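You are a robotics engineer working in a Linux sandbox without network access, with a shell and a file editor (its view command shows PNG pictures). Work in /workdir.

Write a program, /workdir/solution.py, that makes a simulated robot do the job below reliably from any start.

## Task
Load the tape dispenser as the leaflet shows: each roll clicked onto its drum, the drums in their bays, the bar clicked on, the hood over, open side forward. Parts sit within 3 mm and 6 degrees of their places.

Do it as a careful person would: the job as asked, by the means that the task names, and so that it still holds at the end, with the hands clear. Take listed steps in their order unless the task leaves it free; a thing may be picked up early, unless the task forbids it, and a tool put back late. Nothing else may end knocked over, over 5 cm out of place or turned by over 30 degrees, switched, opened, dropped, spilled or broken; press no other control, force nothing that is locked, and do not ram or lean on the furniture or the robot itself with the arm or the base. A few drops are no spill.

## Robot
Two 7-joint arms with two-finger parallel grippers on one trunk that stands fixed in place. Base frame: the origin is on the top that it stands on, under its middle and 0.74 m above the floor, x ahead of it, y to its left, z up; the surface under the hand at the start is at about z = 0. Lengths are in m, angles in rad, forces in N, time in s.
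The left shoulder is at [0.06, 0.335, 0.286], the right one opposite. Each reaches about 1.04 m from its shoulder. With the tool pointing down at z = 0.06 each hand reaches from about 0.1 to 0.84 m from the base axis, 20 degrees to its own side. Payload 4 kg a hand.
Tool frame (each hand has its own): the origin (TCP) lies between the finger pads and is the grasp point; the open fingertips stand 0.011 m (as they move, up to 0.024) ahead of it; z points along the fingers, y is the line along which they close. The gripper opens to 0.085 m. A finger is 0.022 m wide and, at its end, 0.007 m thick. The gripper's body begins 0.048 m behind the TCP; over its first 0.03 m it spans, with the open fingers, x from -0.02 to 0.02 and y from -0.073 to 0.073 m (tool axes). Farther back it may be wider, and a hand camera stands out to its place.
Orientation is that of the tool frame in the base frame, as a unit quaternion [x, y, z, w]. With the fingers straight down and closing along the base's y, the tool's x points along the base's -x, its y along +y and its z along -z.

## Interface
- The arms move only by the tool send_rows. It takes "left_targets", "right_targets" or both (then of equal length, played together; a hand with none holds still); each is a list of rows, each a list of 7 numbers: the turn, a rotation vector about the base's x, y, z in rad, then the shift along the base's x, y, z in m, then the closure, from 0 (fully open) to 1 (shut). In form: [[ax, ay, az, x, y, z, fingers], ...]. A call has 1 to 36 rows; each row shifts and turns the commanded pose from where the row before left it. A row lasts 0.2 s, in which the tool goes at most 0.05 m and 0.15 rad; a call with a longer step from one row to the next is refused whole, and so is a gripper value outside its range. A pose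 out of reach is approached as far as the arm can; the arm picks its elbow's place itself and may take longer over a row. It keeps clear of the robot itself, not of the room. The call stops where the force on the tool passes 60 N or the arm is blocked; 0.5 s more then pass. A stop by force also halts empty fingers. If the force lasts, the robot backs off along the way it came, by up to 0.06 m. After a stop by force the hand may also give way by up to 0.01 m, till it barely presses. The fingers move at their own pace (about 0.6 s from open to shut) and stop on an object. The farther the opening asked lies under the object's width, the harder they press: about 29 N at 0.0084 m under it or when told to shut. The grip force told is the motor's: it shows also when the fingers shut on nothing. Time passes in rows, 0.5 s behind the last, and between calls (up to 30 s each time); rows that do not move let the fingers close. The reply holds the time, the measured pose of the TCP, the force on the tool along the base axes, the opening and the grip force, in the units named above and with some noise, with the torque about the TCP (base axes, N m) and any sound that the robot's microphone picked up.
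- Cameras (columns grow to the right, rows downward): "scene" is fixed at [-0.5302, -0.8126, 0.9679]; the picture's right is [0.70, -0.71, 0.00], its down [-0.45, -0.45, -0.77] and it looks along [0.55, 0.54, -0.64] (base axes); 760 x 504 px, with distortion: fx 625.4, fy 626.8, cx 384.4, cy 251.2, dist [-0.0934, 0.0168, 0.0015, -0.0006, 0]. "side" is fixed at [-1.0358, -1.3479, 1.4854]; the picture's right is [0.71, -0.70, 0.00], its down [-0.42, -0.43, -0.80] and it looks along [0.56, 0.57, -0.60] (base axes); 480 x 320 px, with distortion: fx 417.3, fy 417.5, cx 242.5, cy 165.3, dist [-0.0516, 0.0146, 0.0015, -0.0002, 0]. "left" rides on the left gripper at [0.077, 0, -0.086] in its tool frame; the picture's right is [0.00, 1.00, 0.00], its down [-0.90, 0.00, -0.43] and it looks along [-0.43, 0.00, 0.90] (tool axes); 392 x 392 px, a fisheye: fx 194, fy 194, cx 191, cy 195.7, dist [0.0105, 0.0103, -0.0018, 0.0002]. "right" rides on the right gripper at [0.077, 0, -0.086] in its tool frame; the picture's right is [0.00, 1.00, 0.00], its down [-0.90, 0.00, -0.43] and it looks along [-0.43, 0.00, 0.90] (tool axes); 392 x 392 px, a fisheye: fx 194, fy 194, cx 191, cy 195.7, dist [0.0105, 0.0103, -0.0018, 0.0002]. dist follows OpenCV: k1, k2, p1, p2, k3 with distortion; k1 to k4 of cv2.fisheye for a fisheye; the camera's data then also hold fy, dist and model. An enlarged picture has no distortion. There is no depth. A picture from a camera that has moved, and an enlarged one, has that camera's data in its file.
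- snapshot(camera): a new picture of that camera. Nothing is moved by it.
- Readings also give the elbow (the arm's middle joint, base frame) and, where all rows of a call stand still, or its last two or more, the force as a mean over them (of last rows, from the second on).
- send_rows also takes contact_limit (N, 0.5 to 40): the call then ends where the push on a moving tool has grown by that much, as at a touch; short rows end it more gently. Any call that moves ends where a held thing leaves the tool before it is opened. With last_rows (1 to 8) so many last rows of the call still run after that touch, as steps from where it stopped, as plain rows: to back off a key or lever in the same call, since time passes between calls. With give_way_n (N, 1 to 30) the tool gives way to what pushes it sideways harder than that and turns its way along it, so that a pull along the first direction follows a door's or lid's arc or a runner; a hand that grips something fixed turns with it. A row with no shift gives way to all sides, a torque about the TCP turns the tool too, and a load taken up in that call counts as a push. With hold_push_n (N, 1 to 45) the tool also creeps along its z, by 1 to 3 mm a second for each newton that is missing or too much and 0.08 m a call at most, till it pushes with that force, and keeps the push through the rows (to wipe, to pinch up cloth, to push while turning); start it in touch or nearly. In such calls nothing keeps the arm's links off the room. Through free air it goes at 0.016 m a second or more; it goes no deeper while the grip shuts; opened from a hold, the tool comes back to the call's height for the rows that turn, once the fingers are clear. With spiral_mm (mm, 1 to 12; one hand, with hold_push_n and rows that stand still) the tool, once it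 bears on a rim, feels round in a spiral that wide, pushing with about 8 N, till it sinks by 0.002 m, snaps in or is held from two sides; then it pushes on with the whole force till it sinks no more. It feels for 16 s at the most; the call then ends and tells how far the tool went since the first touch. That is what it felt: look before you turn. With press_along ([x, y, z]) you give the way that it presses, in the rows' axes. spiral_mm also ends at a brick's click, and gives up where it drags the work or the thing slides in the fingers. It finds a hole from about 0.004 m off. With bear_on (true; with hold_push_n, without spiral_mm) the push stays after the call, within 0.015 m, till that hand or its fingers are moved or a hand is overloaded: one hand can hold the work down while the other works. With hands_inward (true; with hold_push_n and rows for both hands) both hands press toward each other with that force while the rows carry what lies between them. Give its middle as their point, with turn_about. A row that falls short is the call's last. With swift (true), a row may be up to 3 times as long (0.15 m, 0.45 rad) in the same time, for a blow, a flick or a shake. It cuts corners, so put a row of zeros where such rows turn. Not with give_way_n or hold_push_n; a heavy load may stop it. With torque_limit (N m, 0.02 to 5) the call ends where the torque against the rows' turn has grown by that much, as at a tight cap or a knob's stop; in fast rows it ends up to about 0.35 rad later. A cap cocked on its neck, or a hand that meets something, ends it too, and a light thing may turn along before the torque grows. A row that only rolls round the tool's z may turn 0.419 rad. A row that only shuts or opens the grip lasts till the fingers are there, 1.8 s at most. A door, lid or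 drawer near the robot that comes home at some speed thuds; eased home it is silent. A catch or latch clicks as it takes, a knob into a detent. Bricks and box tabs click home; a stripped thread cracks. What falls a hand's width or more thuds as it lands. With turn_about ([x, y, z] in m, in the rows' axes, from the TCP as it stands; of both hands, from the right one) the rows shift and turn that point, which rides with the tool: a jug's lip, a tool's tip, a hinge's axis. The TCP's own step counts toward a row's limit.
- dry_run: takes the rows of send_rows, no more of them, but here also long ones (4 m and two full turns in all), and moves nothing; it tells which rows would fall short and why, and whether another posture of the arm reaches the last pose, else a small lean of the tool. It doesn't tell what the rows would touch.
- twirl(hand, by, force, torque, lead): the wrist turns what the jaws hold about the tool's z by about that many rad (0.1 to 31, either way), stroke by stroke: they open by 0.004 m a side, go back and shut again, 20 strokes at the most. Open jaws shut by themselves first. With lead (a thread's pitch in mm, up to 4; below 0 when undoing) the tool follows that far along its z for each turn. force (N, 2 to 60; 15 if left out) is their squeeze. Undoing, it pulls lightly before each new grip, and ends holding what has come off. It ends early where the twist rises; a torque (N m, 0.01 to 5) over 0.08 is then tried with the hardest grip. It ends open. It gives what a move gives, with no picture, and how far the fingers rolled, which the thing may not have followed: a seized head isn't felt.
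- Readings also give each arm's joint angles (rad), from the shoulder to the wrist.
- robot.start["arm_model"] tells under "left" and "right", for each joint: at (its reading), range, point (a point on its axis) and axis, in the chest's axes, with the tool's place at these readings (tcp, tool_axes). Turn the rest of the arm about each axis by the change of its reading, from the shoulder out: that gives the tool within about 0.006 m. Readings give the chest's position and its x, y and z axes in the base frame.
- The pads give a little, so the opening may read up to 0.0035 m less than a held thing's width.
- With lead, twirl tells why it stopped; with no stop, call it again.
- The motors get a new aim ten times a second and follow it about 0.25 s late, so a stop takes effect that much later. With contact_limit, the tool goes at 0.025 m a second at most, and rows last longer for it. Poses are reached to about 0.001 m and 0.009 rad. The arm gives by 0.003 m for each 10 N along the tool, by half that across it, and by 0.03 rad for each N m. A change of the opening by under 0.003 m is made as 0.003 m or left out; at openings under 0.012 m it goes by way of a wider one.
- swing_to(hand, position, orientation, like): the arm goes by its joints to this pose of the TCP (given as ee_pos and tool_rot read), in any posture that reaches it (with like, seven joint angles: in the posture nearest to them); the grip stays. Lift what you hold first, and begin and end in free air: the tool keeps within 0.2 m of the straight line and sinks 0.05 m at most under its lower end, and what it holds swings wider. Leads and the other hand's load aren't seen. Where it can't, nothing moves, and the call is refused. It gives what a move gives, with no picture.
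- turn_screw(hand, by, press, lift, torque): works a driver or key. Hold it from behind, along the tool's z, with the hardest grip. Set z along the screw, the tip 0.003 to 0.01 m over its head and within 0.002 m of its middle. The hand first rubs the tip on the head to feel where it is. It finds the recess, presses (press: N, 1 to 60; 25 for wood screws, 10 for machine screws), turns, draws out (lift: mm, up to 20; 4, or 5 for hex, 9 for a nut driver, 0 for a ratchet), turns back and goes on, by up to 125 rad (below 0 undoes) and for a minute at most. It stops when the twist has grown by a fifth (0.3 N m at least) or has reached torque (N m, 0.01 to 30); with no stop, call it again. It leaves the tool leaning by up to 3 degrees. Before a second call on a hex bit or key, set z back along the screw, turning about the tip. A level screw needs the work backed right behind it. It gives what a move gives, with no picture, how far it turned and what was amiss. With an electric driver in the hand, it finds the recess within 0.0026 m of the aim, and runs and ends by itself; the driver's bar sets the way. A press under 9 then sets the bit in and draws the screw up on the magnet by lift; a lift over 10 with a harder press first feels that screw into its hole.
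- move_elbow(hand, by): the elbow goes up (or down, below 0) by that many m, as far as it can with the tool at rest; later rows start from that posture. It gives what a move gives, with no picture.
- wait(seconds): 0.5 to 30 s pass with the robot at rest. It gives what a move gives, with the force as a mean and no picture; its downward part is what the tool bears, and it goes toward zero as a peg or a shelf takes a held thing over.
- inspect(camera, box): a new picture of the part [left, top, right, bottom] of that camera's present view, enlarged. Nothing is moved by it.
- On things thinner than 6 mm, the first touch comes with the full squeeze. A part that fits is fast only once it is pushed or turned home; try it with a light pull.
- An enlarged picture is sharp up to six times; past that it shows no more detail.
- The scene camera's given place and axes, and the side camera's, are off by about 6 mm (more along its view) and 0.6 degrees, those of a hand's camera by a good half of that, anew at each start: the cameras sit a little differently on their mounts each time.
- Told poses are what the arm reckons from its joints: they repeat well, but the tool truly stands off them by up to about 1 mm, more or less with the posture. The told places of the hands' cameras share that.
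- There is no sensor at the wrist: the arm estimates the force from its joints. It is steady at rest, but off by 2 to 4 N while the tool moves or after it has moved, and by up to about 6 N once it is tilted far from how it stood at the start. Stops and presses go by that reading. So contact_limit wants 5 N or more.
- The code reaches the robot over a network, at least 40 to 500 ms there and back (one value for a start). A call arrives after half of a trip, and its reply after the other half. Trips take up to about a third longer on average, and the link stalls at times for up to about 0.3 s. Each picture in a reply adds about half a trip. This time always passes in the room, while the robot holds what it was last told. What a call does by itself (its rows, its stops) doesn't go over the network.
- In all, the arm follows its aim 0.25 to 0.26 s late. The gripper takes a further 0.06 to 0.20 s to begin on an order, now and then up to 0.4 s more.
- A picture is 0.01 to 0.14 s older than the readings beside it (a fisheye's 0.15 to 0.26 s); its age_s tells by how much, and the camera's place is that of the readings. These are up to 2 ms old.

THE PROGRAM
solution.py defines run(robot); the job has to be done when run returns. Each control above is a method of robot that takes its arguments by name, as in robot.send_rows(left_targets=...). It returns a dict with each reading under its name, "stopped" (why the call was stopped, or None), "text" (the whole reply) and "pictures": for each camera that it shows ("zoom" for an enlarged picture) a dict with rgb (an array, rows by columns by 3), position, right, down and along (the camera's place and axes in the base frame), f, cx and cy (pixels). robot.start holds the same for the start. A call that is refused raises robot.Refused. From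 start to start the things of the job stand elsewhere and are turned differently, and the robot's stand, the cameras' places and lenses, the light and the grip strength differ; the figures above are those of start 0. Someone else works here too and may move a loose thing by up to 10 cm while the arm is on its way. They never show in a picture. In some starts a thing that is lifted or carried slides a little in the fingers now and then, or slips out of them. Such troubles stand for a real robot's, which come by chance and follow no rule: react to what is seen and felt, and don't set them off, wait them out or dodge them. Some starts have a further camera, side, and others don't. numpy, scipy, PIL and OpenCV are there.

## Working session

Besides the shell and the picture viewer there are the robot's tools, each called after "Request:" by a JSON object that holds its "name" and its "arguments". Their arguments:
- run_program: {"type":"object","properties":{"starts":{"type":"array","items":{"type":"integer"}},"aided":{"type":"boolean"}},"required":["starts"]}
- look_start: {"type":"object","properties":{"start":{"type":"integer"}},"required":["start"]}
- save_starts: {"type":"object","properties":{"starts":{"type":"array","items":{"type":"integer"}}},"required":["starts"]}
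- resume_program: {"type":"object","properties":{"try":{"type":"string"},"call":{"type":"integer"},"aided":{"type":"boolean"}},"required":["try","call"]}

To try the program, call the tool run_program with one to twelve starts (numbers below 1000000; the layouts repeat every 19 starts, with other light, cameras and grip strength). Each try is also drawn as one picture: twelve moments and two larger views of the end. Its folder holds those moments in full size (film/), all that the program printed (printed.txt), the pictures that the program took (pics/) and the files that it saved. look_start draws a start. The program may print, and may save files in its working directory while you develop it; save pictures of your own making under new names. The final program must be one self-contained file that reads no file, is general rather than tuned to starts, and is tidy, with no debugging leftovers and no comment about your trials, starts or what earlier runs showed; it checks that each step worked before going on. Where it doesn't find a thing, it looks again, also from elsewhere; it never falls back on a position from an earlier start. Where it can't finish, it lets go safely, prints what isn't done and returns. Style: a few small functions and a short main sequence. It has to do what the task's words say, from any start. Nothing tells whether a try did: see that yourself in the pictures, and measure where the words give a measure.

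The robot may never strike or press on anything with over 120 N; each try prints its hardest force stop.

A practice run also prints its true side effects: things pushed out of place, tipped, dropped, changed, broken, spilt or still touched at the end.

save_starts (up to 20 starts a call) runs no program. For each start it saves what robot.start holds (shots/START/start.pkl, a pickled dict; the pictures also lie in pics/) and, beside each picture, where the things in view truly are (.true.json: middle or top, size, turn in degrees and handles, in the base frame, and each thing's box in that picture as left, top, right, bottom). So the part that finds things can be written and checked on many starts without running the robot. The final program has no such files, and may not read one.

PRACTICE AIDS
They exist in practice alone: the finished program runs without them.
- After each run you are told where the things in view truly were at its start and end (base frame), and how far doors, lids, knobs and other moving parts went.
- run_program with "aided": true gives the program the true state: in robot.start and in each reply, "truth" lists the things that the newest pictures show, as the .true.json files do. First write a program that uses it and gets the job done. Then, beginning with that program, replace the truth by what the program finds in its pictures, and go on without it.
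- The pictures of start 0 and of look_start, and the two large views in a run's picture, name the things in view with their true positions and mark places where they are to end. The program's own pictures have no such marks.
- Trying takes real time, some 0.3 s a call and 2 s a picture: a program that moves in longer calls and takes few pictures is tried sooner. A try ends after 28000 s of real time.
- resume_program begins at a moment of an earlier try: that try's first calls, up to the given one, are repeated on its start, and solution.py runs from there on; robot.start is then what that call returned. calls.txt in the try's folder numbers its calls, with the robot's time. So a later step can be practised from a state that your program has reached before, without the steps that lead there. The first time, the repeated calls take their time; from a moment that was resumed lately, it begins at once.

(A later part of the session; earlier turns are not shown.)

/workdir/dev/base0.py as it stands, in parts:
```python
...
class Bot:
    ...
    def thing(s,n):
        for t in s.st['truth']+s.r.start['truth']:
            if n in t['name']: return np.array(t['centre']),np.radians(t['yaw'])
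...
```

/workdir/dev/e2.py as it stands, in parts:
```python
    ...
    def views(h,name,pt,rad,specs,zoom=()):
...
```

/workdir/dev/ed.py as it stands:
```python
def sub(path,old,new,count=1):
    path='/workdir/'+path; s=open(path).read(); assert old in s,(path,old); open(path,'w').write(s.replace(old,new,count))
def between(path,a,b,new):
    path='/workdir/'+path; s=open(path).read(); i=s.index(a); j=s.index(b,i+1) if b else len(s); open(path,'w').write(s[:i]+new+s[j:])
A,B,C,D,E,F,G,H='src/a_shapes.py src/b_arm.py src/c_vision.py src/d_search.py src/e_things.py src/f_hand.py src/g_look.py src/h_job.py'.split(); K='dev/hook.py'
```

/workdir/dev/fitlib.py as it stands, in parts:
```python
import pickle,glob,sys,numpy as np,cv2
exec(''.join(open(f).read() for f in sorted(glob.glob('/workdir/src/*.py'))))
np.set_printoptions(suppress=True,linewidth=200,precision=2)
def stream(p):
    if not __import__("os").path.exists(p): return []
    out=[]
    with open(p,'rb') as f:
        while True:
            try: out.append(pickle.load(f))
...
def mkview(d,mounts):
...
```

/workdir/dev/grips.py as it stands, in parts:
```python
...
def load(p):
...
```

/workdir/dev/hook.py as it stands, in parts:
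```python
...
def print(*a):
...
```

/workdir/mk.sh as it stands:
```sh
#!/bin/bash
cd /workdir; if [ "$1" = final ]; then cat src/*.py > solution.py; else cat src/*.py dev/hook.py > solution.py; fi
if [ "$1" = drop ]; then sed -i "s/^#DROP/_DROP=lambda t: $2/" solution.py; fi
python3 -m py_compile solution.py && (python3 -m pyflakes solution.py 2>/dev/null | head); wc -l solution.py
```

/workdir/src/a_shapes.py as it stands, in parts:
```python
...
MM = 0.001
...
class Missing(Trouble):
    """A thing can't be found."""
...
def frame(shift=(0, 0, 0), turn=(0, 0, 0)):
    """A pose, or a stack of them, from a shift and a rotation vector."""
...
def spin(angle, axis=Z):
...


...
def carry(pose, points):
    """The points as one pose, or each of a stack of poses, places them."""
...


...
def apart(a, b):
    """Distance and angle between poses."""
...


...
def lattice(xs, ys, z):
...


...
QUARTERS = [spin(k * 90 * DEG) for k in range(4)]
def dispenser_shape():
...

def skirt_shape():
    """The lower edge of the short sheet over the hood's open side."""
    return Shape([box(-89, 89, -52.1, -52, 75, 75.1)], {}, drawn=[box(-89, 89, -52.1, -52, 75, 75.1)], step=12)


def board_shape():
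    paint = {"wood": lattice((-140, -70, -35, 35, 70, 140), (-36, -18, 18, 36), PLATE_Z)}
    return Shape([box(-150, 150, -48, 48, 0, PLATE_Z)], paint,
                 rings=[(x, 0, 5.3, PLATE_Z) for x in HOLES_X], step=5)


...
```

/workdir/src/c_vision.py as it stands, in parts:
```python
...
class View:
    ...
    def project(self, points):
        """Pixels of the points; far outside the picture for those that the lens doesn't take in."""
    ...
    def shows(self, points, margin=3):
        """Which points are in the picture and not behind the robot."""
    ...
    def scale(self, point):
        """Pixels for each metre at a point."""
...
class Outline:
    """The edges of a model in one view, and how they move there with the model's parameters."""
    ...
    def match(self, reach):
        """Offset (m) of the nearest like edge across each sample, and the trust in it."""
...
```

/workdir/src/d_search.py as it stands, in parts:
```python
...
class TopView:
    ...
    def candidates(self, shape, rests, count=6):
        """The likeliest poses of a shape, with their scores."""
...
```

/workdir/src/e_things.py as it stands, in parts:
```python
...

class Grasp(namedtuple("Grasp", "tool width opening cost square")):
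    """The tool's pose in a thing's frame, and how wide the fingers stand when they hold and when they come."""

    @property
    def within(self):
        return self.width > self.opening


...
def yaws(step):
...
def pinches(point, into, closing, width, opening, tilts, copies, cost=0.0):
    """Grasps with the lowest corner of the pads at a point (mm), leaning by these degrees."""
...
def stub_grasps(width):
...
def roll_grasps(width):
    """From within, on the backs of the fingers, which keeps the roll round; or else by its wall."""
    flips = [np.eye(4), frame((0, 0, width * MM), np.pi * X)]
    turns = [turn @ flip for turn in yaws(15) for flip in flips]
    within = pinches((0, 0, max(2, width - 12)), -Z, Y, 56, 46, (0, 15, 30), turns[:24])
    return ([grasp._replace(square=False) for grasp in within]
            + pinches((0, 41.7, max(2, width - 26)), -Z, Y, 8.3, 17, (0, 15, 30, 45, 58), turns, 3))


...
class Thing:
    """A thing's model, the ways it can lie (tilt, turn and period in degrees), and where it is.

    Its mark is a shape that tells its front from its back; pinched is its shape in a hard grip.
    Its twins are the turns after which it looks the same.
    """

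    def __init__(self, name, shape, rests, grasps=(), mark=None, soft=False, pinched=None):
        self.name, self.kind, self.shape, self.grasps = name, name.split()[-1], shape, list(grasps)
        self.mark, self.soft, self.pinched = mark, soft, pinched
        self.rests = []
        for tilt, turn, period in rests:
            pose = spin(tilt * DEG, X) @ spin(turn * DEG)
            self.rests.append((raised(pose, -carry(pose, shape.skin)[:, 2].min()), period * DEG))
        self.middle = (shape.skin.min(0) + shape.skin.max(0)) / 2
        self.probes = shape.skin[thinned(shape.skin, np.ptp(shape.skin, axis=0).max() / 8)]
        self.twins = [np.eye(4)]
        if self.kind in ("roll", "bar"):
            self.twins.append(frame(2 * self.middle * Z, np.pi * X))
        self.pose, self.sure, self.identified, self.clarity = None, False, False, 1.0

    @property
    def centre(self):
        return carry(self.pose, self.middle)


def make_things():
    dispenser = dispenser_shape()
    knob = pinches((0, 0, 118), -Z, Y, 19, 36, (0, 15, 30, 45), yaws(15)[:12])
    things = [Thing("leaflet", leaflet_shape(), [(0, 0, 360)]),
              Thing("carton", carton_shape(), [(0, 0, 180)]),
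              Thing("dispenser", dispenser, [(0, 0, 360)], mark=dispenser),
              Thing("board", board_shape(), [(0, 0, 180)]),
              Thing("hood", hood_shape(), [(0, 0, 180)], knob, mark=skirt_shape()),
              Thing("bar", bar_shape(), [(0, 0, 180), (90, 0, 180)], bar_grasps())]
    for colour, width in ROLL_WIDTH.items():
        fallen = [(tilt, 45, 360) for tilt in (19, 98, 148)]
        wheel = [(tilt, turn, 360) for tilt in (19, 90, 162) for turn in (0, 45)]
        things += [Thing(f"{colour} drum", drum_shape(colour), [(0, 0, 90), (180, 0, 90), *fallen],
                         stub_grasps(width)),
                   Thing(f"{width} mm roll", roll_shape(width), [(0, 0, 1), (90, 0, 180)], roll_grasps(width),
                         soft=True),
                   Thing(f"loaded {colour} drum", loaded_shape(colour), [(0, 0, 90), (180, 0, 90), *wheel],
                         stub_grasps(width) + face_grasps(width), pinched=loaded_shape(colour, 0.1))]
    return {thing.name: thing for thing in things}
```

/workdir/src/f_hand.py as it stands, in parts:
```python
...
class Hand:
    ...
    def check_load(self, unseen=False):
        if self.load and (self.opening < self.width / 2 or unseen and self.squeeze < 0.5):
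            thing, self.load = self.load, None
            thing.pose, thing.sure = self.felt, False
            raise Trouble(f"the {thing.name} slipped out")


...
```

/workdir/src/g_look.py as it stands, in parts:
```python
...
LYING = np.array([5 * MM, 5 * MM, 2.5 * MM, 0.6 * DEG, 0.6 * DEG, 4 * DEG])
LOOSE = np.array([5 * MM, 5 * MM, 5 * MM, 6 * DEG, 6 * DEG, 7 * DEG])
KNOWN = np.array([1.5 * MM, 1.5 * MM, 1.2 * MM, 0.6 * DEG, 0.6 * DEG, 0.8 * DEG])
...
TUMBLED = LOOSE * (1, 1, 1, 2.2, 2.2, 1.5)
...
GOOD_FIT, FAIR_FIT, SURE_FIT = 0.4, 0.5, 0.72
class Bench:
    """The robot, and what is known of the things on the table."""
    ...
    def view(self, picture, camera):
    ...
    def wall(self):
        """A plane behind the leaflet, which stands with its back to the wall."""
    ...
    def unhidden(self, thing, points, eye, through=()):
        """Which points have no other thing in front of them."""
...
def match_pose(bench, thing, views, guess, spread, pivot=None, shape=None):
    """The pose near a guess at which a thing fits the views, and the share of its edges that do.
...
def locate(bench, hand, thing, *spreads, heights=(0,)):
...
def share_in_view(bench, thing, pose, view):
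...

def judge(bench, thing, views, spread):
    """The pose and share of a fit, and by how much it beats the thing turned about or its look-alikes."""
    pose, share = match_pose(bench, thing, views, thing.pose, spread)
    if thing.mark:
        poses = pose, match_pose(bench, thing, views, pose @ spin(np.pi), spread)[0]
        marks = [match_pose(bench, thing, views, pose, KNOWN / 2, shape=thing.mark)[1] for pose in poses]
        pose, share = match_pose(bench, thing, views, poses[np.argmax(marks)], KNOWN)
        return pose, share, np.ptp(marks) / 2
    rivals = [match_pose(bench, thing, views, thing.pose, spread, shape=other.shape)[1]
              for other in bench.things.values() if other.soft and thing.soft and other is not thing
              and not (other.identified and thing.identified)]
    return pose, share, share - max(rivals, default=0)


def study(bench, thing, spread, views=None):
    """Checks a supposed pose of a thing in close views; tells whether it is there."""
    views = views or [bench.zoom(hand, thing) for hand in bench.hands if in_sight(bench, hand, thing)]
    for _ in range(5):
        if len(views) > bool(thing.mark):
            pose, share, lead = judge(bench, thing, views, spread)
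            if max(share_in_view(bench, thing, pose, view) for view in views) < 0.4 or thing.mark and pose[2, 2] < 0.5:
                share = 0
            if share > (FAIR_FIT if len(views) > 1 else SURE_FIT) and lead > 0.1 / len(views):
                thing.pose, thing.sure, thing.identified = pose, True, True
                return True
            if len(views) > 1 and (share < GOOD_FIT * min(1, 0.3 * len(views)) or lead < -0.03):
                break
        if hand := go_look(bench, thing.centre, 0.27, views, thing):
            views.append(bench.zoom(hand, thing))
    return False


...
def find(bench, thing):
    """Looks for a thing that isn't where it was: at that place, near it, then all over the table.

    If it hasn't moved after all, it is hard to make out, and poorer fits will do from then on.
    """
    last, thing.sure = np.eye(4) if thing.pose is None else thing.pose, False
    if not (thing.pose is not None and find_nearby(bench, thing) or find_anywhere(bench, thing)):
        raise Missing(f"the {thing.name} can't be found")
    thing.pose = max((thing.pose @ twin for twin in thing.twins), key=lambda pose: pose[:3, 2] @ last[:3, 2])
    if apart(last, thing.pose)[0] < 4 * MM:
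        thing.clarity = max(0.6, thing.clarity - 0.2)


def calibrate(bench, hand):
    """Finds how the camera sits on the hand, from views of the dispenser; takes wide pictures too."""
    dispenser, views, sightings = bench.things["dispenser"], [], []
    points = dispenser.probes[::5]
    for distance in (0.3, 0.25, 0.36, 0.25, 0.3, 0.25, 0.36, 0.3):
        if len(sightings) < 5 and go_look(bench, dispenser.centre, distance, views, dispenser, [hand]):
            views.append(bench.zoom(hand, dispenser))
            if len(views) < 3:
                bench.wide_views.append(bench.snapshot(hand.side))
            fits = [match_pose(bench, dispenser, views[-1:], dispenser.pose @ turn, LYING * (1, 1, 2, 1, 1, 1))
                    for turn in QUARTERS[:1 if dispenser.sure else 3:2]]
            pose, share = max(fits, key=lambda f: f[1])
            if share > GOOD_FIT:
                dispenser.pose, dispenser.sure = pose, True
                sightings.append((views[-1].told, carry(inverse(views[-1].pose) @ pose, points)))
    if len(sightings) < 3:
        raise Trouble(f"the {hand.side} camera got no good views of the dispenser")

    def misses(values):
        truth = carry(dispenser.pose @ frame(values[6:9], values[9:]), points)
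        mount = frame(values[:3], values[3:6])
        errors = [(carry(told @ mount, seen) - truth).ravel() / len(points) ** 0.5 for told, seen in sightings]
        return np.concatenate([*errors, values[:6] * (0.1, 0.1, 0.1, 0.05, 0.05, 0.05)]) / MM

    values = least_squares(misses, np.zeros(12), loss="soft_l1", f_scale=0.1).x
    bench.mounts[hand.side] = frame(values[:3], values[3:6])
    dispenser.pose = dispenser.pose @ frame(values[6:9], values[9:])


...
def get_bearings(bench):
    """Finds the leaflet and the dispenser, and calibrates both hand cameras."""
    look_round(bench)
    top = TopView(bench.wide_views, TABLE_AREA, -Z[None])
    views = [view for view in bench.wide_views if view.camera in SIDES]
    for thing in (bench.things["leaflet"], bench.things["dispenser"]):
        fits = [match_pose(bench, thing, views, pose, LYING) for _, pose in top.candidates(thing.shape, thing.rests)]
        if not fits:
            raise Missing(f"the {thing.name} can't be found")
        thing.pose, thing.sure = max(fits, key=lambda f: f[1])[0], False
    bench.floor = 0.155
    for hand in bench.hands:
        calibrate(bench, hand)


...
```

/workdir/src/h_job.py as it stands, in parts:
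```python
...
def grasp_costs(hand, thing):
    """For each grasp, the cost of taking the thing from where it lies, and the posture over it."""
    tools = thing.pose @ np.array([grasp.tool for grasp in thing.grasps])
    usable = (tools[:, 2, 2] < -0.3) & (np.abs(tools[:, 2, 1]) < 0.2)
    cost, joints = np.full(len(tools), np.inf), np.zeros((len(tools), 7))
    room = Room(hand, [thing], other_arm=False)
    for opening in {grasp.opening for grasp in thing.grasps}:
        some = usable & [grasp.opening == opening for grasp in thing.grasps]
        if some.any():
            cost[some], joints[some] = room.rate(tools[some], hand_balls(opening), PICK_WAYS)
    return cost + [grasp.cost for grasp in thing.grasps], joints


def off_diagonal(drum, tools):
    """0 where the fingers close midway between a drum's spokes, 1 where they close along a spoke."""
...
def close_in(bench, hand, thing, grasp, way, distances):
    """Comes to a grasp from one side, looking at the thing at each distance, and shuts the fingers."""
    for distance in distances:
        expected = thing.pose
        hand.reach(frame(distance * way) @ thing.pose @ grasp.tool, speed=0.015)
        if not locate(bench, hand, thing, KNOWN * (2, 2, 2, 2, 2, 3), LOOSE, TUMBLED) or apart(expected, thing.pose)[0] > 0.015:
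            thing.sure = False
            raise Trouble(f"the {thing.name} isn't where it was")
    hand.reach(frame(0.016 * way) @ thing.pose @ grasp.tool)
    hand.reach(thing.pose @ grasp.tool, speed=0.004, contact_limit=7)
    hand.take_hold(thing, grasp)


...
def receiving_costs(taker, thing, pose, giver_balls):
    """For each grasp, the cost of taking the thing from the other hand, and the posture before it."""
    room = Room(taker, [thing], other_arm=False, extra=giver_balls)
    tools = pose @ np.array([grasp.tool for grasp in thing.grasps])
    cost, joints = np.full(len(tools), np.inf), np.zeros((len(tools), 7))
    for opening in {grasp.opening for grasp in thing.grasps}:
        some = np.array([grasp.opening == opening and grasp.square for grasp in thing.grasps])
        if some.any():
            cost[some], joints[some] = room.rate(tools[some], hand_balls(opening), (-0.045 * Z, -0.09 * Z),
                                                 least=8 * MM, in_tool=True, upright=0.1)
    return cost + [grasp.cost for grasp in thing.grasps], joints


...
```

```bash
cd /workdir; for d in runs/0[2-4]*; do grep -A4 'calibrate left' $d/log.txt 2>/dev/null | grep 'fit#' | head -2 | awk '{printf "%s ", $6} END{if(NR) printf "| "}'; done; echo; for d in runs/0[2-4]*; do grep -m2 cands $d/log.txt 2>/dev/null | grep -o '(0\.[0-9]*,' | tr -d '(,' | awk '{a[NR]=$1} END{if(NR==8) printf "%.2f/%.2f %.2f/%.2f | ", a[1],a[2],a[5],a[6]}'; done; echo; cat src/d_search.py | sed -n '1,100p'
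```

```text
0.70 0.19 | 0.73 0.22 | 0.72 0.12 | 0.63 0.21 | 0.70 0.14 | 0.69 0.19 | 0.68 0.26 | 0.71 0.11 | 0.72 0.19 | 0.71 0.14 | 0.73 0.15 | 0.70 0.12 | 0.64 0.15 | 0.73 0.17 | 0.72 0.20 | 0.72 0.19 | 0.66 0.18 | 0.13 0.69 | 0.71 0.23 | 0.73 0.13 | 0.74 0.21 | 0.66 0.17 | 0.70 0.22 | 0.78 0.20 | 0.73 0.13 | 0.71 0.21 | 0.70 0.25 | 0.69 0.19 | 0.64 0.17 | 0.73 0.16 | 0.74 0.25 | 0.73 0.26 | 0.71 0.11 | 0.71 0.11 | 0.18 0.69 | 0.74 0.20 | 0.74 0.19 | 0.71 0.22 | 0.74 0.16 | 0.74 0.23 | 0.71 0.20 | 0.71 0.19 | 0.71 0.19 | 0.74 0.22 | 0.73 0.18 | 0.66 0.12 | 0.71 0.19 | 0.17 0.72 | 0.78 0.49 | 0.74 0.18 | 0.68 0.15 | 0.68 0.14 | 0.74 0.26 | 0.70 0.15 | 0.77 0.21 | 
0.29/0.27 0.17/0.06 | 0.22/0.16 0.14/0.05 | 0.28/0.16 0.17/0.04 | 0.27/0.23 0.17/0.05 | 0.28/0.18 0.23/0.02 | 0.33/0.24 0.21/0.03 | 0.27/0.22 0.18/0.05 | 0.25/0.25 0.20/0.04 | 0.25/0.15 0.20/0.06 | 0.26/0.20 0.22/0.11 | 0.28/0.20 0.21/0.03 | 0.25/0.21 0.15/0.09 | 0.23/0.17 0.18/0.09 | 0.30/0.17 0.21/0.03 | 0.25/0.18 0.19/0.06 | 0.27/0.21 0.24/0.02 | 0.24/0.18 0.23/0.05 | 0.23/0.17 0.17/0.06 | 0.28/0.18 0.21/0.03 | 0.19/0.17 0.18/0.04 | 0.29/0.21 0.24/0.05 | 0.24/0.18 0.23/0.05 | 0.26/0.19 0.15/0.07 | 0.25/0.13 0.15/0.08 | 0.23/0.11 0.23/0.04 | 0.28/0.27 0.19/0.03 | 0.26/0.15 0.19/0.08 | 0.22/0.16 0.18/0.10 | 0.27/0.23 0.16/0.11 | 0.32/0.17 0.21/0.08 | 0.25/0.18 0.19/0.06 | 0.27/0.18 0.18/0.09 | 0.26/0.15 0.19/0.02 | 0.01/0.01 0.09/0.09 | 0.28/0.16 0.21/0.04 | 0.25/0.22 0.19/0.11 | 0.27/0.16 0.15/0.09 | 0.30/0.21 0.21/0.03 | 0.23/0.14 0.18/0.03 | 0.27/0.23 0.15/0.06 | 0.28/0.20 0.22/0.10 | 0.32/0.22 0.26/0.14 | 0.23/0.08 0.15/0.11 | 0.09/0.03 0.18/0.06 | 0.26/0.15 0.18/0.02 | 0.25/0.16 0.16/0.03 | 0.22/0.22 0.20/0.05 | 0.26/0.15 0.23/0.04 | 0.28/0.19 0.18/0.09 | 0.29/0.15 0.22/0.03 | 0.09/0.08 0.10/0.06 | 0.15/0.10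 0.15/0.14 | 0.23/0.20 0.16/0.07 | 0.30/0.25 0.23/0.09 | 0.26/0.16 0.18/0.07 | 0.22/0.15 0.24/0.04 | 0.24/0.15 0.20/0.02 | 0.24/0.14 0.18/0.07 | 0.26/0.26 0.15/0.05 | 0.29/0.14 0.15/0.03 | 
# ---------------------------------------------------------------- searching the table

CELL = 4 * MM
TABLE_AREA = np.array([[-0.3, -1.1], [1.25, 1.1]])
# Red over green, green over blue and brightness, as logarithms against the table: mean, then spread.
COLOURS = {"teal": ((-0.22, -0.03, -0.45), (0.09, 0.07, 0.45)), "wood": ((0.19, 0.29, 0), (0.07, 0.09, 0.3)),
           "yellow": ((0.2, 0.85, -0.15), (0.12, 0.3, 0.4)), "red": ((0.75, 0.13, -0.4), (0.3, 0.16, 0.45)),
           "blue": ((-0.2, -0.38, -0.3), (0.2, 0.14, 0.4)), "cream": ((0, 0.03, 0.36), (0.06, 0.06, 0.18)),
           "steel": ((-0.02, -0.02, 0.4), (0.06, 0.06, 0.3)), "black": ((0, 0, -1.0), (0.08, 0.08, 0.4))}


def table_tint(view):
    """The picture as logarithms against the colour of the table."""
    spots = np.array(lattice(np.arange(0, 0.7, 0.015), np.arange(-0.6, 0.6, 0.015), 0))
    spots = spots[view.shows(spots)]
    image = np.log(view.rgb.astype(np.float32) + 8)
    seen = sample(image, view.project(spots)[None])[0] if len(spots) > 60 else image[::4, ::4].reshape(-1, 3)
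    greys = seen[np.ptp(seen, axis=1) <= np.median(np.ptp(seen, axis=1)) + 0.05]
    return image - np.median(greys, 0)


def likeness(tint, colour):
    mean, spread = map(np.array, COLOURS[colour])
    mix = np.array([[1, -1, 0], [0, 1, -1], [1 / 3] * 3])
    off = cv2.transform(tint, np.c_[mix, -mean] / spread[:, None])
    return cv2.exp(cv2.transform(off * off, np.full((1, 3), -0.5)))


def unclaimed(view, points):
    """An image that is 0 where these points lie, and 1 elsewhere."""
    pixels = view.project(points).round().astype(int)
    columns, rows = pixels[np.all((pixels >= 0) & (pixels < view.size), 1)].T
    image = np.ones(view.size[::-1], np.float32)
    image[rows, columns] = 0
    return cv2.erode(image, np.ones((5, 5)))


class TopView:
    """Maps of edges and colours at any height over the table, merged from several views.

    Parts of the pictures that show known things, given by points on them, are left out.
    """

    def __init__(self, views, area, known):
        self.views, self.corner = views, area[0]
        self.tints = [table_tint(view) for view in views]
        self.masks = [unclaimed(view, known) for view in views]
        self.coarse = np.ceil((area[1] - area[0]) / (4 * CELL)).astype(int)
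        self.layers = {}

    def layer(self, level):
        if level not in self.layers:
            xs, ys = (self.corner[k] + (4 * np.arange(self.coarse[k]) + 1.5) * CELL for k in (0, 1))
            points = np.array(lattice(xs, ys, level * CELL))
            total, weights = 0, 0.05
            for view, tint, mask in zip(self.views, self.tints, self.masks):
                rays = view.pose[:3, 3] - points
                blur = np.linalg.norm(rays, axis=1) / view.focal[0] / unit(rays)[:, 2].clip(0.05) ** 0.5
                weight = view.shows(points) / (1 + (blur / CELL) ** 4) * (1 if view.camera in SIDES else 0.25)
                pixels = self.refined(view.project(points))
                weight = self.refined(cv2.erode(weight.reshape(self.coarse), None)) * sample(mask, pixels)
                total = total + weight[..., None] * self.features(sample(tint, pixels))
                weights = weights + weight
            self.layers[level] = np.ascontiguousarray(np.moveaxis(total / weights[..., None], -1, 0))
        return self.layers[level]

    def refined(self, coarse):
        return cv2.resize(coarse.reshape(*self.coarse, -1).astype(np.float32), None, fx=4, fy=4)

    @staticmethod
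    def features(image):
        tensor, _ = edge_tensor(image, 0.6)
        edges = cv2.GaussianBlur(tensor[..., 1:] / (tensor[..., :1] + 0.08), (0, 0), 0.7)
        return cv2.merge([edges] + [likeness(image, colour) for colour in COLOURS])

    def gathered(self, points, channel, weights):
        """For every place on the table, the weighted sum of a map at these offsets from it."""
        total = np.zeros(4 * self.coarse, np.float32)
        for (i, j, level), weight in zip(np.round(points / CELL).astype(int), weights):
            rows, columns = (np.s_[max(0, -k):max(0, n - max(0, k))] for k, n in zip((i, j), total.shape))
            source = self.layer(level)[channel][max(0, i):, max(0, j):]
            target = total[rows, columns]
            target += np.float32(weight) * source[:target.shape[0], :target.shape[1]]
        return total

    def scores(self, shape, pose):
        edges = shape.visible(carry(inverse(pose), 5 * Z + 0.01 * X))
        edges = edges[np.abs(edges[:, 1] @ pose[2, :3]) < 0.5]
        edges = edges[np.linspace(0, len(edges) - 1, 70).astype(int)]
        places, normals = carry(pose, edges[:, 0]), unit(edges[:, 1] @ pose[:2, :3].T) * (1, -1)
        outline = sum(self.gathered(places, k, doubled(normals)[:, k] / len(edges)) for k in (0, 1))
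        tones = [self.gathered(carry(pose, points), 2 + list(COLOURS).index(colour), [1 / len(points)] * len(points))
                 for colour, points in shape.paint.items()]
        return outline.clip(0) * np.prod(tones, 0) ** (1 / len(tones))

    def candidates(self, shape, rests, count=6):
        """The likeliest poses of a shape, with their scores."""
        step = min(0.3, 1.6 * CELL / np.linalg.norm(shape.skin[:, :2], axis=1).max())
        poses = [spin(yaw) @ rest for rest, turn in rests
                 for yaw in np.linspace(0, turn, int(turn / step) + 1, endpoint=False)]
```

```bash
cd /workdir; grep -B14 -A14 -E 'PRINT the 36 mm roll slipped' runs/044_start58/log.txt | cut -c1-150; for s in 52 55 56 57 58 59 60; do grep -E ' grip |offsets .. mm roll [0-9]\.' runs/044_start$s/log.txt | awk '{ if ($2=="grip") printf "g%s ", $4; else printf "[%s %s %s] ", $3,$7,$8}'; echo; done
```

```text
  552.6   offsets blue drum 0.6 0.9 0.3
  552.6   offsets 36 mm roll 453.4 -45.4 0.4
  552.6 pick 36 mm roll
  555.9 travel left [ 1.55  0.51  0.    1.66 -0.2   0.75 -2.46] [ 0.03 -0.2   0.18] 15deg
  568.7   fit#107 36 mm roll l1 share 0.97 d [ 4.31 -1.8  -0.47] 0.7deg err [ 1.08  0.03 -0.77] tilt 0.7/0 yaw 0.3/100.0 0.1s
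  570.9   fit#108 36 mm roll l1 share 0.96 d [-0.54  7.87  0.19] 0.2deg err [  4.53 -43.1   -0.58] tilt 0.6/0 yaw 0.5/97.0 0.1s
  573.2    ! send_rows stopped in row 4 (left hand): the force on the tool changed by as much as was asked; the c  
  574.5   hold off [ 0.73 -0.36 -1.24] [ 1.52  0.72 -0.04  1.83 -0.29  0.38 -2.34]
  575.7   grip 56.00 56.6/0.0
  579.5 put 36 mm roll left
  579.5 travel left [ 0.47  0.39  0.    1.8  -0.24  1.11 -0.85] [0.36 0.1  0.19] 15deg
  587.8 locate_load 56.6 0.1
  587.8   fit#109 36 mm roll l1 share 0.09 d [-2.35 -1.56  2.6 ] 1.2deg err [330.94 231.36 147.79] tilt 1.8/0 yaw -31.0/94.0 0.1s
  587.8   fit#110 36 mm roll l1 share 0.14 d [ 1.73  1.83 15.24] 27.9deg err [335.03 234.75 160.43] tilt 27.8/0 yaw -32.6/94.0 0.1s
  587.8 PRINT the 36 mm roll slipped out; trying again
  587.8 find 36 mm roll
  587.8 study 36 mm roll [ 0.03 -0.2   0.02]
  587.8 travel left [ 1.37  0.54 -0.    1.52 -0.41  1.19 -0.57] [ 0.04 -0.15  0.21] 22deg
  592.5 judge 
  592.5   fit#111 36 mm roll l1 share 0.04 d [  0.06 -18.13   1.44] 3.3deg err [  3.6  -86.23   0.86] tilt 2.8/0 yaw 0.4/94.0 0.1s
  592.5  -> judge 0.04 0.04
  592.5 travel right [ 1.99  0.01  0.    2.26  0.04  1.25 -0.09] [ 0.02 -0.21  0.22] 22deg
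  603.9  -> travel dq [-0.25  0.01 -0.25 -0.01  0.01 -0.   -0.01]
  603.9 judge 
  603.9   fit#112 36 mm roll r2 share 0.05 d [-10.54 -17.08   3.01] 4.6deg err [ -7.01 -85.18   2.43] tilt 4.8/0 yaw 0.8/94.0 0.1s
  603.9  -> judge 0.05 0.05
  603.9  -> study False
  603.9 travel right [ 1.24 -0.09 -0.    2.11 -0.2   1.46 -0.6 ] [ 0.05 -0.17  0.28] 22deg
  606.9 travel right [-0.18  0.21 -0.    2.22 -0.35  1.38 -1.38] [ 0.19 -0.25  0.23] 42deg
g56.4/0.0 g56.4/0.1 g55.9/0.1 g55.9/0.0 g56.4/0.0 g55.9/0.0 g55.9/0.0 g56.4/0.0 [12 -4.4 0.2] g56.4/0.0 [24 -16.6 0.1] g56.7/0.2 [36 -27.9 0.0] 
g57.0/0.2 [12 -4.0 0.2] g56.3/0.1 [24 -16.4 0.4] g57.0/0.0 [36 -29.0 0.3] 
g56.8/0.0 g56.8/0.1 g56.8/0.0 g56.8/0.0 g56.8/0.0 g56.8/0.0 g56.3/0.0 g56.8/0.0 g56.8/0.0 g56.8/0.1 g56.0/0.0 [12 -3.5 0.4] g56.8/0.2 [24 -14.8 0.3] g56.0/0.1 [36 -27.9 0.1] 
g56.2/0.0 [12 -4.1 0.3] g56.2/0.2 [24 -15.0 0.2] g56.2/0.1 [36 -28.3 0.2] 
g56.6/0.0 [12 -4.5 0.3] g56.9/0.0 [24 -16.1 0.1] g56.6/0.0 g56.9/0.0 [36 -28.2 0.2] 
g57.0/0.1 [12 -3.2 0.4] g57.0/0.1 [24 -15.8 0.2] g57.0/0.1 [36 -28.0 0.2] 
g56.4/0.0 [12 -2.8 0.2] g56.9/0.1 [24 -15.7 0.4] g56.9/0.1 [36 -27.8 0.1] 
```

```bash
cd /workdir; awk '$1>=470' runs/044_start54/log.txt | grep -v 'fit#' | cut -c1-140 | head -24; grep -B6 -A6 'no free way' runs/039_start53/log.txt | grep -v 'fit#' | cut -c1-140;  grep -B12 -A6 'no way to carry' runs/044_start55/log.txt | cut -c1-140
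```

```text
  471.8 locate_load 10.1 43.5
  481.8   hold off [0.74 0.55 0.09] [-0.6   0.83 -0.08  2.17 -0.76  1.5   1.52]
  483.0   width left 25.6/0.0 -> 10.5/44.0
  484.0   width right 10.1/43.9 -> 30.4/0.0
  485.8 put loaded yellow drum left
  485.8 travel left [ 1.03  1.08 -0.    0.44  0.4   1.43  2.02] [ 0.54 -0.25  0.22] 26deg
  493.1  -> follow NO WAY
  493.1 PRINT no free way for the left arm; trying again
  493.1 put loaded yellow drum left
  493.1 travel left [ 1.23  0.98 -0.    1.04  1.09  1.11  1.32] [ 0.52 -0.25  0.21] 56deg
  493.1  -> follow NO WAY
  493.1 PRINT no free way for the left arm; trying again
  493.1 put loaded yellow drum left
  493.1 travel left [ 1.03  1.08 -0.    0.44  0.4   1.43  2.02] [ 0.54 -0.25  0.22] 26deg
  493.1  -> follow NO WAY
  493.1 PRINT no free way for the left arm; trying again
  493.1 hand_over left
  493.1 travel left [ 0.77  0.24 -0.    1.7  -0.75  0.66  1.11] [ 0.38 -0.16  0.36] 45deg
  504.3 locate_load 10.5 43.6
  513.8   hold off [ 1.25 -1.23 -0.16] [-0.31  0.2  -0.05  1.72 -0.61  1.54 -0.98]
  514.9   width right 26.5/0.1 -> 15.1/43.5
  516.1   width left 10.5/44.0 -> 30.4/0.0
  517.9 hand_over right
  517.9 travel right [-0.17  0.2  -0.    2.24 -1.    1.   -0.88] [ 0.38 -0.16  0.24] 45deg
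  865.8   width right 19.6/40.7 -> 32.0/0.1
  868.7   offsets bar 494.7 -52.3 10.5
  868.7 pick bar
  870.3 travel left [ 1.64  0.58  0.    1.56 -0.01  1.    2.21] [ 0.02 -0.16  0.16] 0deg
  873.4  -> follow NO WAY
  873.4 PRINT no free way for the left arm; trying again
  873.4   offsets bar 494.7 -52.3 10.5
  873.4 pick bar
  873.4 travel left [ 1.64  0.58  0.    1.56 -0.01  1.   -0.93] [ 0.02 -0.16  0.16] 0deg
  929.2   hold off [ 0.01 -0.59  0.63] [ 1.63  0.79 -0.01  1.69 -0.    0.66 -0.94]
  777.0   fit#156 bar r3 share 0.74 d [-0.61  0.07  1.59] 2.2deg err [-1.45 -1.95  1.  ] tilt 12.3/0 yaw 0.9/1.0 0.2s
  777.0   fit#157 bar r3 share 0.75 d [-0.93 -0.45  1.07] 2.9deg err [-1.41 -1.9   0.95] tilt 11.9/0 yaw 0.9/1.0 0.2s
  777.0   fit#158 bar r3 share 0.74 d [-1.12 -0.29  0.82] 5.6deg err [-1.34 -1.77  0.73] tilt 10.8/0 yaw 0.9/1.0 0.2s
  777.0   fit#159 bar r3 share 0.70 d [ 0.15 -0.11  3.19] 4.8deg err [-1.51 -2.03  1.11] tilt 13.0/0 yaw 0.9/1.0 0.1s
  777.0   fit#160 bar r3 share 0.74 d [-1.66 -0.6   1.47] 4.7deg err [-1.35 -1.77  0.73] tilt 10.9/0 yaw 0.9/1.0 0.2s
  777.0 study bar [ 0.15 -0.22  0.01]
  777.0 judge 
  777.0   fit#161 bar r3 share 0.73 d [-0.05 -0.06  0.07] 0.5deg err [-1.46 -1.96  1.02] tilt 12.4/0 yaw 0.9/1.0 0.2s
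  777.0  -> judge 0.73 0.73
  777.0  -> study True
  777.0   offsets bar 338.2 -50.3 87.2
  777.0 pick bar
  777.0 PRINT no way to carry the bar to its place; trying again
  777.0 find bar
  777.0 study bar [ 0.15 -0.22  0.01]
  777.0 judge 
  777.0   fit#162 bar r2 share 0.86 d [ 1.8   0.75 -0.11] 8.1deg err [ 0.35 -1.21  0.91] tilt 4.5/0 yaw 0.9/1.0 0.1s
  777.0  -> judge 0.86 0.86
  777.0  -> study True
```

```bash
cd /workdir; python3 - <<'EOF'
exec(open('/workdir/dev/ed.py').read())
between(A,'def skirt_shape():','def board_shape','')
sub(E,'''    """From within, on the backs of the fingers, which keeps the roll round; or else by its wall."""
    flips = [np.eye(4), frame((0, 0, width * MM), np.pi * X)]
    turns = [turn @ flip for turn in yaws(15) for flip in flips]
    within = pinches((0, 0, max(2, width - 12)), -Z, Y, 56, 46, (0, 15, 30), turns[:24])
    return ([grasp._replace(square=False) for grasp in within]
            + pinches((0, 41.7, max(2, width - 26)), -Z, Y, 8.3, 17, (0, 15, 30, 45, 58), turns, 3))
''','''    """By the wall; or, if it is deep enough, on the backs of the fingers, which keeps the roll round."""
    flips = [np.eye(4), frame((0, 0, width * MM), np.pi * X)]
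    turns = [turn @ flip for turn in yaws(15) for flip in flips]
    by_wall = pinches((0, 41.7, max(2, width - 26)), -Z, Y, 8.3, 17, (0, 15, 30, 45, 58), turns, 3)
    within = pinches((0, 0, width - 12), -Z, Y, 56, 46, (0, 15, 30), turns[:24]) if width > 15 else []
    return by_wall + [grasp._replace(in_air=False) for grasp in within]
''')
sub(E,'''"tool width opening cost square")):
    """The tool's pose in a thing's frame, and how wide the fingers stand when they hold and when they come."""
''','''"tool width opening cost in_air")):
    """The tool's pose in a thing's frame, and how wide the fingers stand when they hold and when they come.

    in_air tells whether it will do for taking the thing from the other hand.
    """
''')
sub(H,"grasp.opening == opening and grasp.square","grasp.opening == opening and grasp.in_air")
sub(E,'''                         stub_grasps(width)),
''','''                         [grasp._replace(in_air=True) for grasp in stub_grasps(width)]),
''')
sub(E,'''    Its mark is a shape that tells its front from its back; pinched is its shape in a hard grip.
    Its twins are the turns after which it looks the same.
''','''    Pinched is its shape in a hard grip. Its twins are the turns after which it looks the same.
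''')
sub(E,"grasps=(), mark=None, soft","grasps=(), soft")
sub(E,"self.mark, self.soft, self.pinched = mark, soft, pinched",'self.soft, self.pinched, self.sided = soft, pinched, name in ("dispenser", "hood")')
sub(E,"        self.pose, self.sure, self.identified, self.clarity = None, False, False, 1.0\n",
"""        self.pose, self.last_pose, self.sure = None, np.eye(4), False
        self.identified, self.clarity, self.slips = False, 1.0, 0
""")
sub(E,"    dispenser = dispenser_shape()\n","")
sub(E,'Thing("dispenser", dispenser, [(0, 0, 360)], mark=dispenser)','Thing("dispenser", dispenser_shape(), [(0, 0, 360)])')
sub(E,", knob, mark=skirt_shape())",", knob)")
sub(F,"thing.pose, thing.sure = self.felt, False","thing.pose, thing.sure, thing.slips = self.felt, False, thing.slips + 1")
sub(H,"return cost + [grasp.cost for grasp in thing.grasps], joints\n\n\ndef off_diag","return cost + [grasp.cost + 1.3 * thing.slips * grasp.within for grasp in thing.grasps], joints\n\n\ndef off_diag")
sub(H,'''        if not locate(bench, hand, thing, KNOWN * (2, 2, 2, 2, 2, 3), LOOSE, TUMBLED) or apart(expected, thing.pose)[0] > 0.015:
''','''        seen = locate(bench, hand, thing, KNOWN * (2, 2, 2, 2, 2, 3), LOOSE, TUMBLED)
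        if not seen or apart(expected, thing.pose)[0] > 3 * MM + 0.1 * distance:
''')
between(G,'def judge(','def study(','''def open_side_votes(bench, hood, pose, view):
    """Evidence for a pose of the hood, against that pose turned about.

    The sheet over the open side ends high up, the back wall at the foot.
    Lines that fall on one another, or on the lid's edges, tell nothing.
    """
    heights = [(-1, 75), (1, 0), (1, 75), (-1, 0), (1, 110), (-1, 110)]
    lines = carry(pose, np.array([lattice(range(-84, 85, 4), [53.5 * side], z) for side, z in heights]) * MM)
    pixels, votes = view.project(lines), 0
    for k, sign in enumerate((1, 1, -1, -1)):
        gaps = cdist(pixels[k], np.delete(pixels, k, 0).reshape(-1, 2)).min(1) / view.scale(pose[:3, 3])
        points = lines[k][(gaps > 6 * MM) & view.shows(lines[k]) & bench.unhidden(hood, lines[k], view.pose[:3, 3])]
        if len(points) > 12:
            edges = np.stack([points, 0 * points + pose[:3, 0]], 1)
            offset, trust = Outline(view, edges, lambda _, places: places, np.zeros(1)).match(3 * MM)
            votes += sign * np.mean((trust > 0.3) & (np.abs(offset - np.median(offset)) < 0.8 * MM))
    return votes


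def judge(bench, thing, views, spread):
    """The pose and share of a fit, and by how much it beats the thing turned about or its look-alikes."""
    pose, share = match_pose(bench, thing, views, thing.pose, spread)
    if thing.kind == "hood":
        votes = sum(open_side_votes(bench, thing, pose, view) for view in views)
        votes += 2 * (apart(pose, thing.last_pose)[0] < 0.04) * pose[:3, 0] @ thing.last_pose[:3, 0]
        return pose @ QUARTERS[0 if votes > 0 else 2], share, 0.1 * abs(votes) / len(views)
    if thing.sided:
        turned, rival = match_pose(bench, thing, views, pose @ QUARTERS[2], spread)
        return pose if share > rival else turned, max(share, rival), abs(share - rival) / 2
    rivals = [match_pose(bench, thing, views, thing.pose, spread, shape=other.shape)[1]
              for other in bench.things.values() if other.soft and thing.soft and other is not thing
              and not (other.identified and thing.identified)]
    return pose, share, share - max(rivals, default=0)


''')
sub(G,"if len(views) > bool(thing.mark):","if len(views) > thing.sided:")
sub(G,'''            if max(share_in_view(bench, thing, pose, view) for view in views) < 0.4 or thing.mark and pose[2, 2] < 0.5:
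''','''            shown = max(share_in_view(bench, thing, pose, view) for view in views)
            if shown < 0.4 or thing.sided and pose[2, 2] < 0.5:
''')
sub(G,'''    last, thing.sure = np.eye(4) if thing.pose is None else thing.pose, False
''','''    last = thing.last_pose = thing.last_pose if thing.pose is None else thing.pose
    thing.sure = False
''')
sub(G,'''            if share > GOOD_FIT:
                dispenser.pose''','''            if share > GOOD_FIT and share_in_view(bench, dispenser, pose, views[-1]) > 0.4:
                dispenser.pose''')
sub(G,'''        fits = [match_pose(bench, thing, views, pose, LYING) for _, pose in top.candidates(thing.shape, thing.rests)]
        if not fits:
            raise Missing(f"the {thing.name} can't be found")
        thing.pose, thing.sure = max(fits, key=lambda f: f[1])[0], False
''','''        fits = [(score, *match_pose(bench, thing, views, pose, LYING))
                for score, pose in top.candidates(thing.shape, thing.rests)]
        if not fits:
            raise Missing(f"the {thing.name} can't be found")
        thing.pose, thing.sure = max(fits, key=lambda f: f[0] * f[2] ** 2)[1], False
''')
EOF
grep -n 'mark\|square' src/*.py | grep -v 'c_vision'; ./mk.sh; cat > dev/hoodtest4.py <<'EOF'
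exec(open('/workdir/dev/fitlib.py').read())
C=pickle.load(open('/tmp/hoods.pkl','rb'))
T=make_things(); hood=T['hood']
class B:
    things=T; unhidden=Bench.unhidden
out=[]
for name,f in [c for c in C if c[1]['pose'][2,3]<.02]:
    pose=f['pose']; yaw=np.degrees(np.arctan2(pose[1,0],pose[0,0]))
    if np.cos(np.radians(yaw-f['truth']['yaw']))<0: pose=pose@spin(np.pi)
    for n,p in f['things'].items(): T[n].pose=p
    out.append(sum(open_side_votes(B(),hood,pose,mkview(v,f['mounts'])) for v in f['views']))
print(np.sort(out))
# choice of leaflet and dispenser by score * share^2
import re
for d in sorted(glob.glob('/workdir/runs/0[2-4]*')):
    try: L=open(d+'/log.txt').read().split('\n')
    except: continue
    idx=[i for i,l in enumerate(L[:40]) if 'cands' in l][:2]
    for i in idx:
        sc=[float(x) for x in re.findall(r'\((0\.\d+),',L[i])]
        F=[(float(re.search(r'share (\S+)',l).group(1)),np.linalg.norm(np.array(re.search(r'err \[([^\]]*)\]',l).group(1).split(),float))) for l in L[i+1:i+5] if 'err' in l and ('leaflet' in l or 'dispenser' in l)]
        if len(F)<4: continue
        v=np.array([s*f[0]**2 for s,f in zip(sc,F)]); k=v.argmax(); bad=[x for x,f in zip(v,F) if f[1]>20]
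        if F[k][1]>20 or bad and max(bad)>.4*v[k]: print(d[-12:],sc,[(a,int(b)) for a,b in F])
EOF
python3 dev/hoodtest4.py
```

```text
src/a_shapes.py:12:from scipy.optimize import least_squares
src/g_look.py:350:    values = least_squares(misses, np.zeros(12), loss="soft_l1", f_scale=0.1).x
2066 solution.py
[0.37 0.49 0.56 0.6  0.69 0.74 0.75 0.77 0.81 1.02 1.02 1.02 1.2  1.33 1.44 1.44 1.51 1.56 1.56 1.56 1.6  1.6  1.6  1.62 1.65 1.7  1.77 1.79 1.84 1.84 1.85 1.91 1.93 2.07 2.09 2.09 2.12 2.16 2.16
 2.26 2.3  2.44 2.44 2.71 2.81 2.91 2.95 3.14 3.64]
/026_start21 [0.225, 0.171, 0.114, 0.106] [(0.47, 1), (0.36, 106), (0.26, 133), (0.19, 169)]
```

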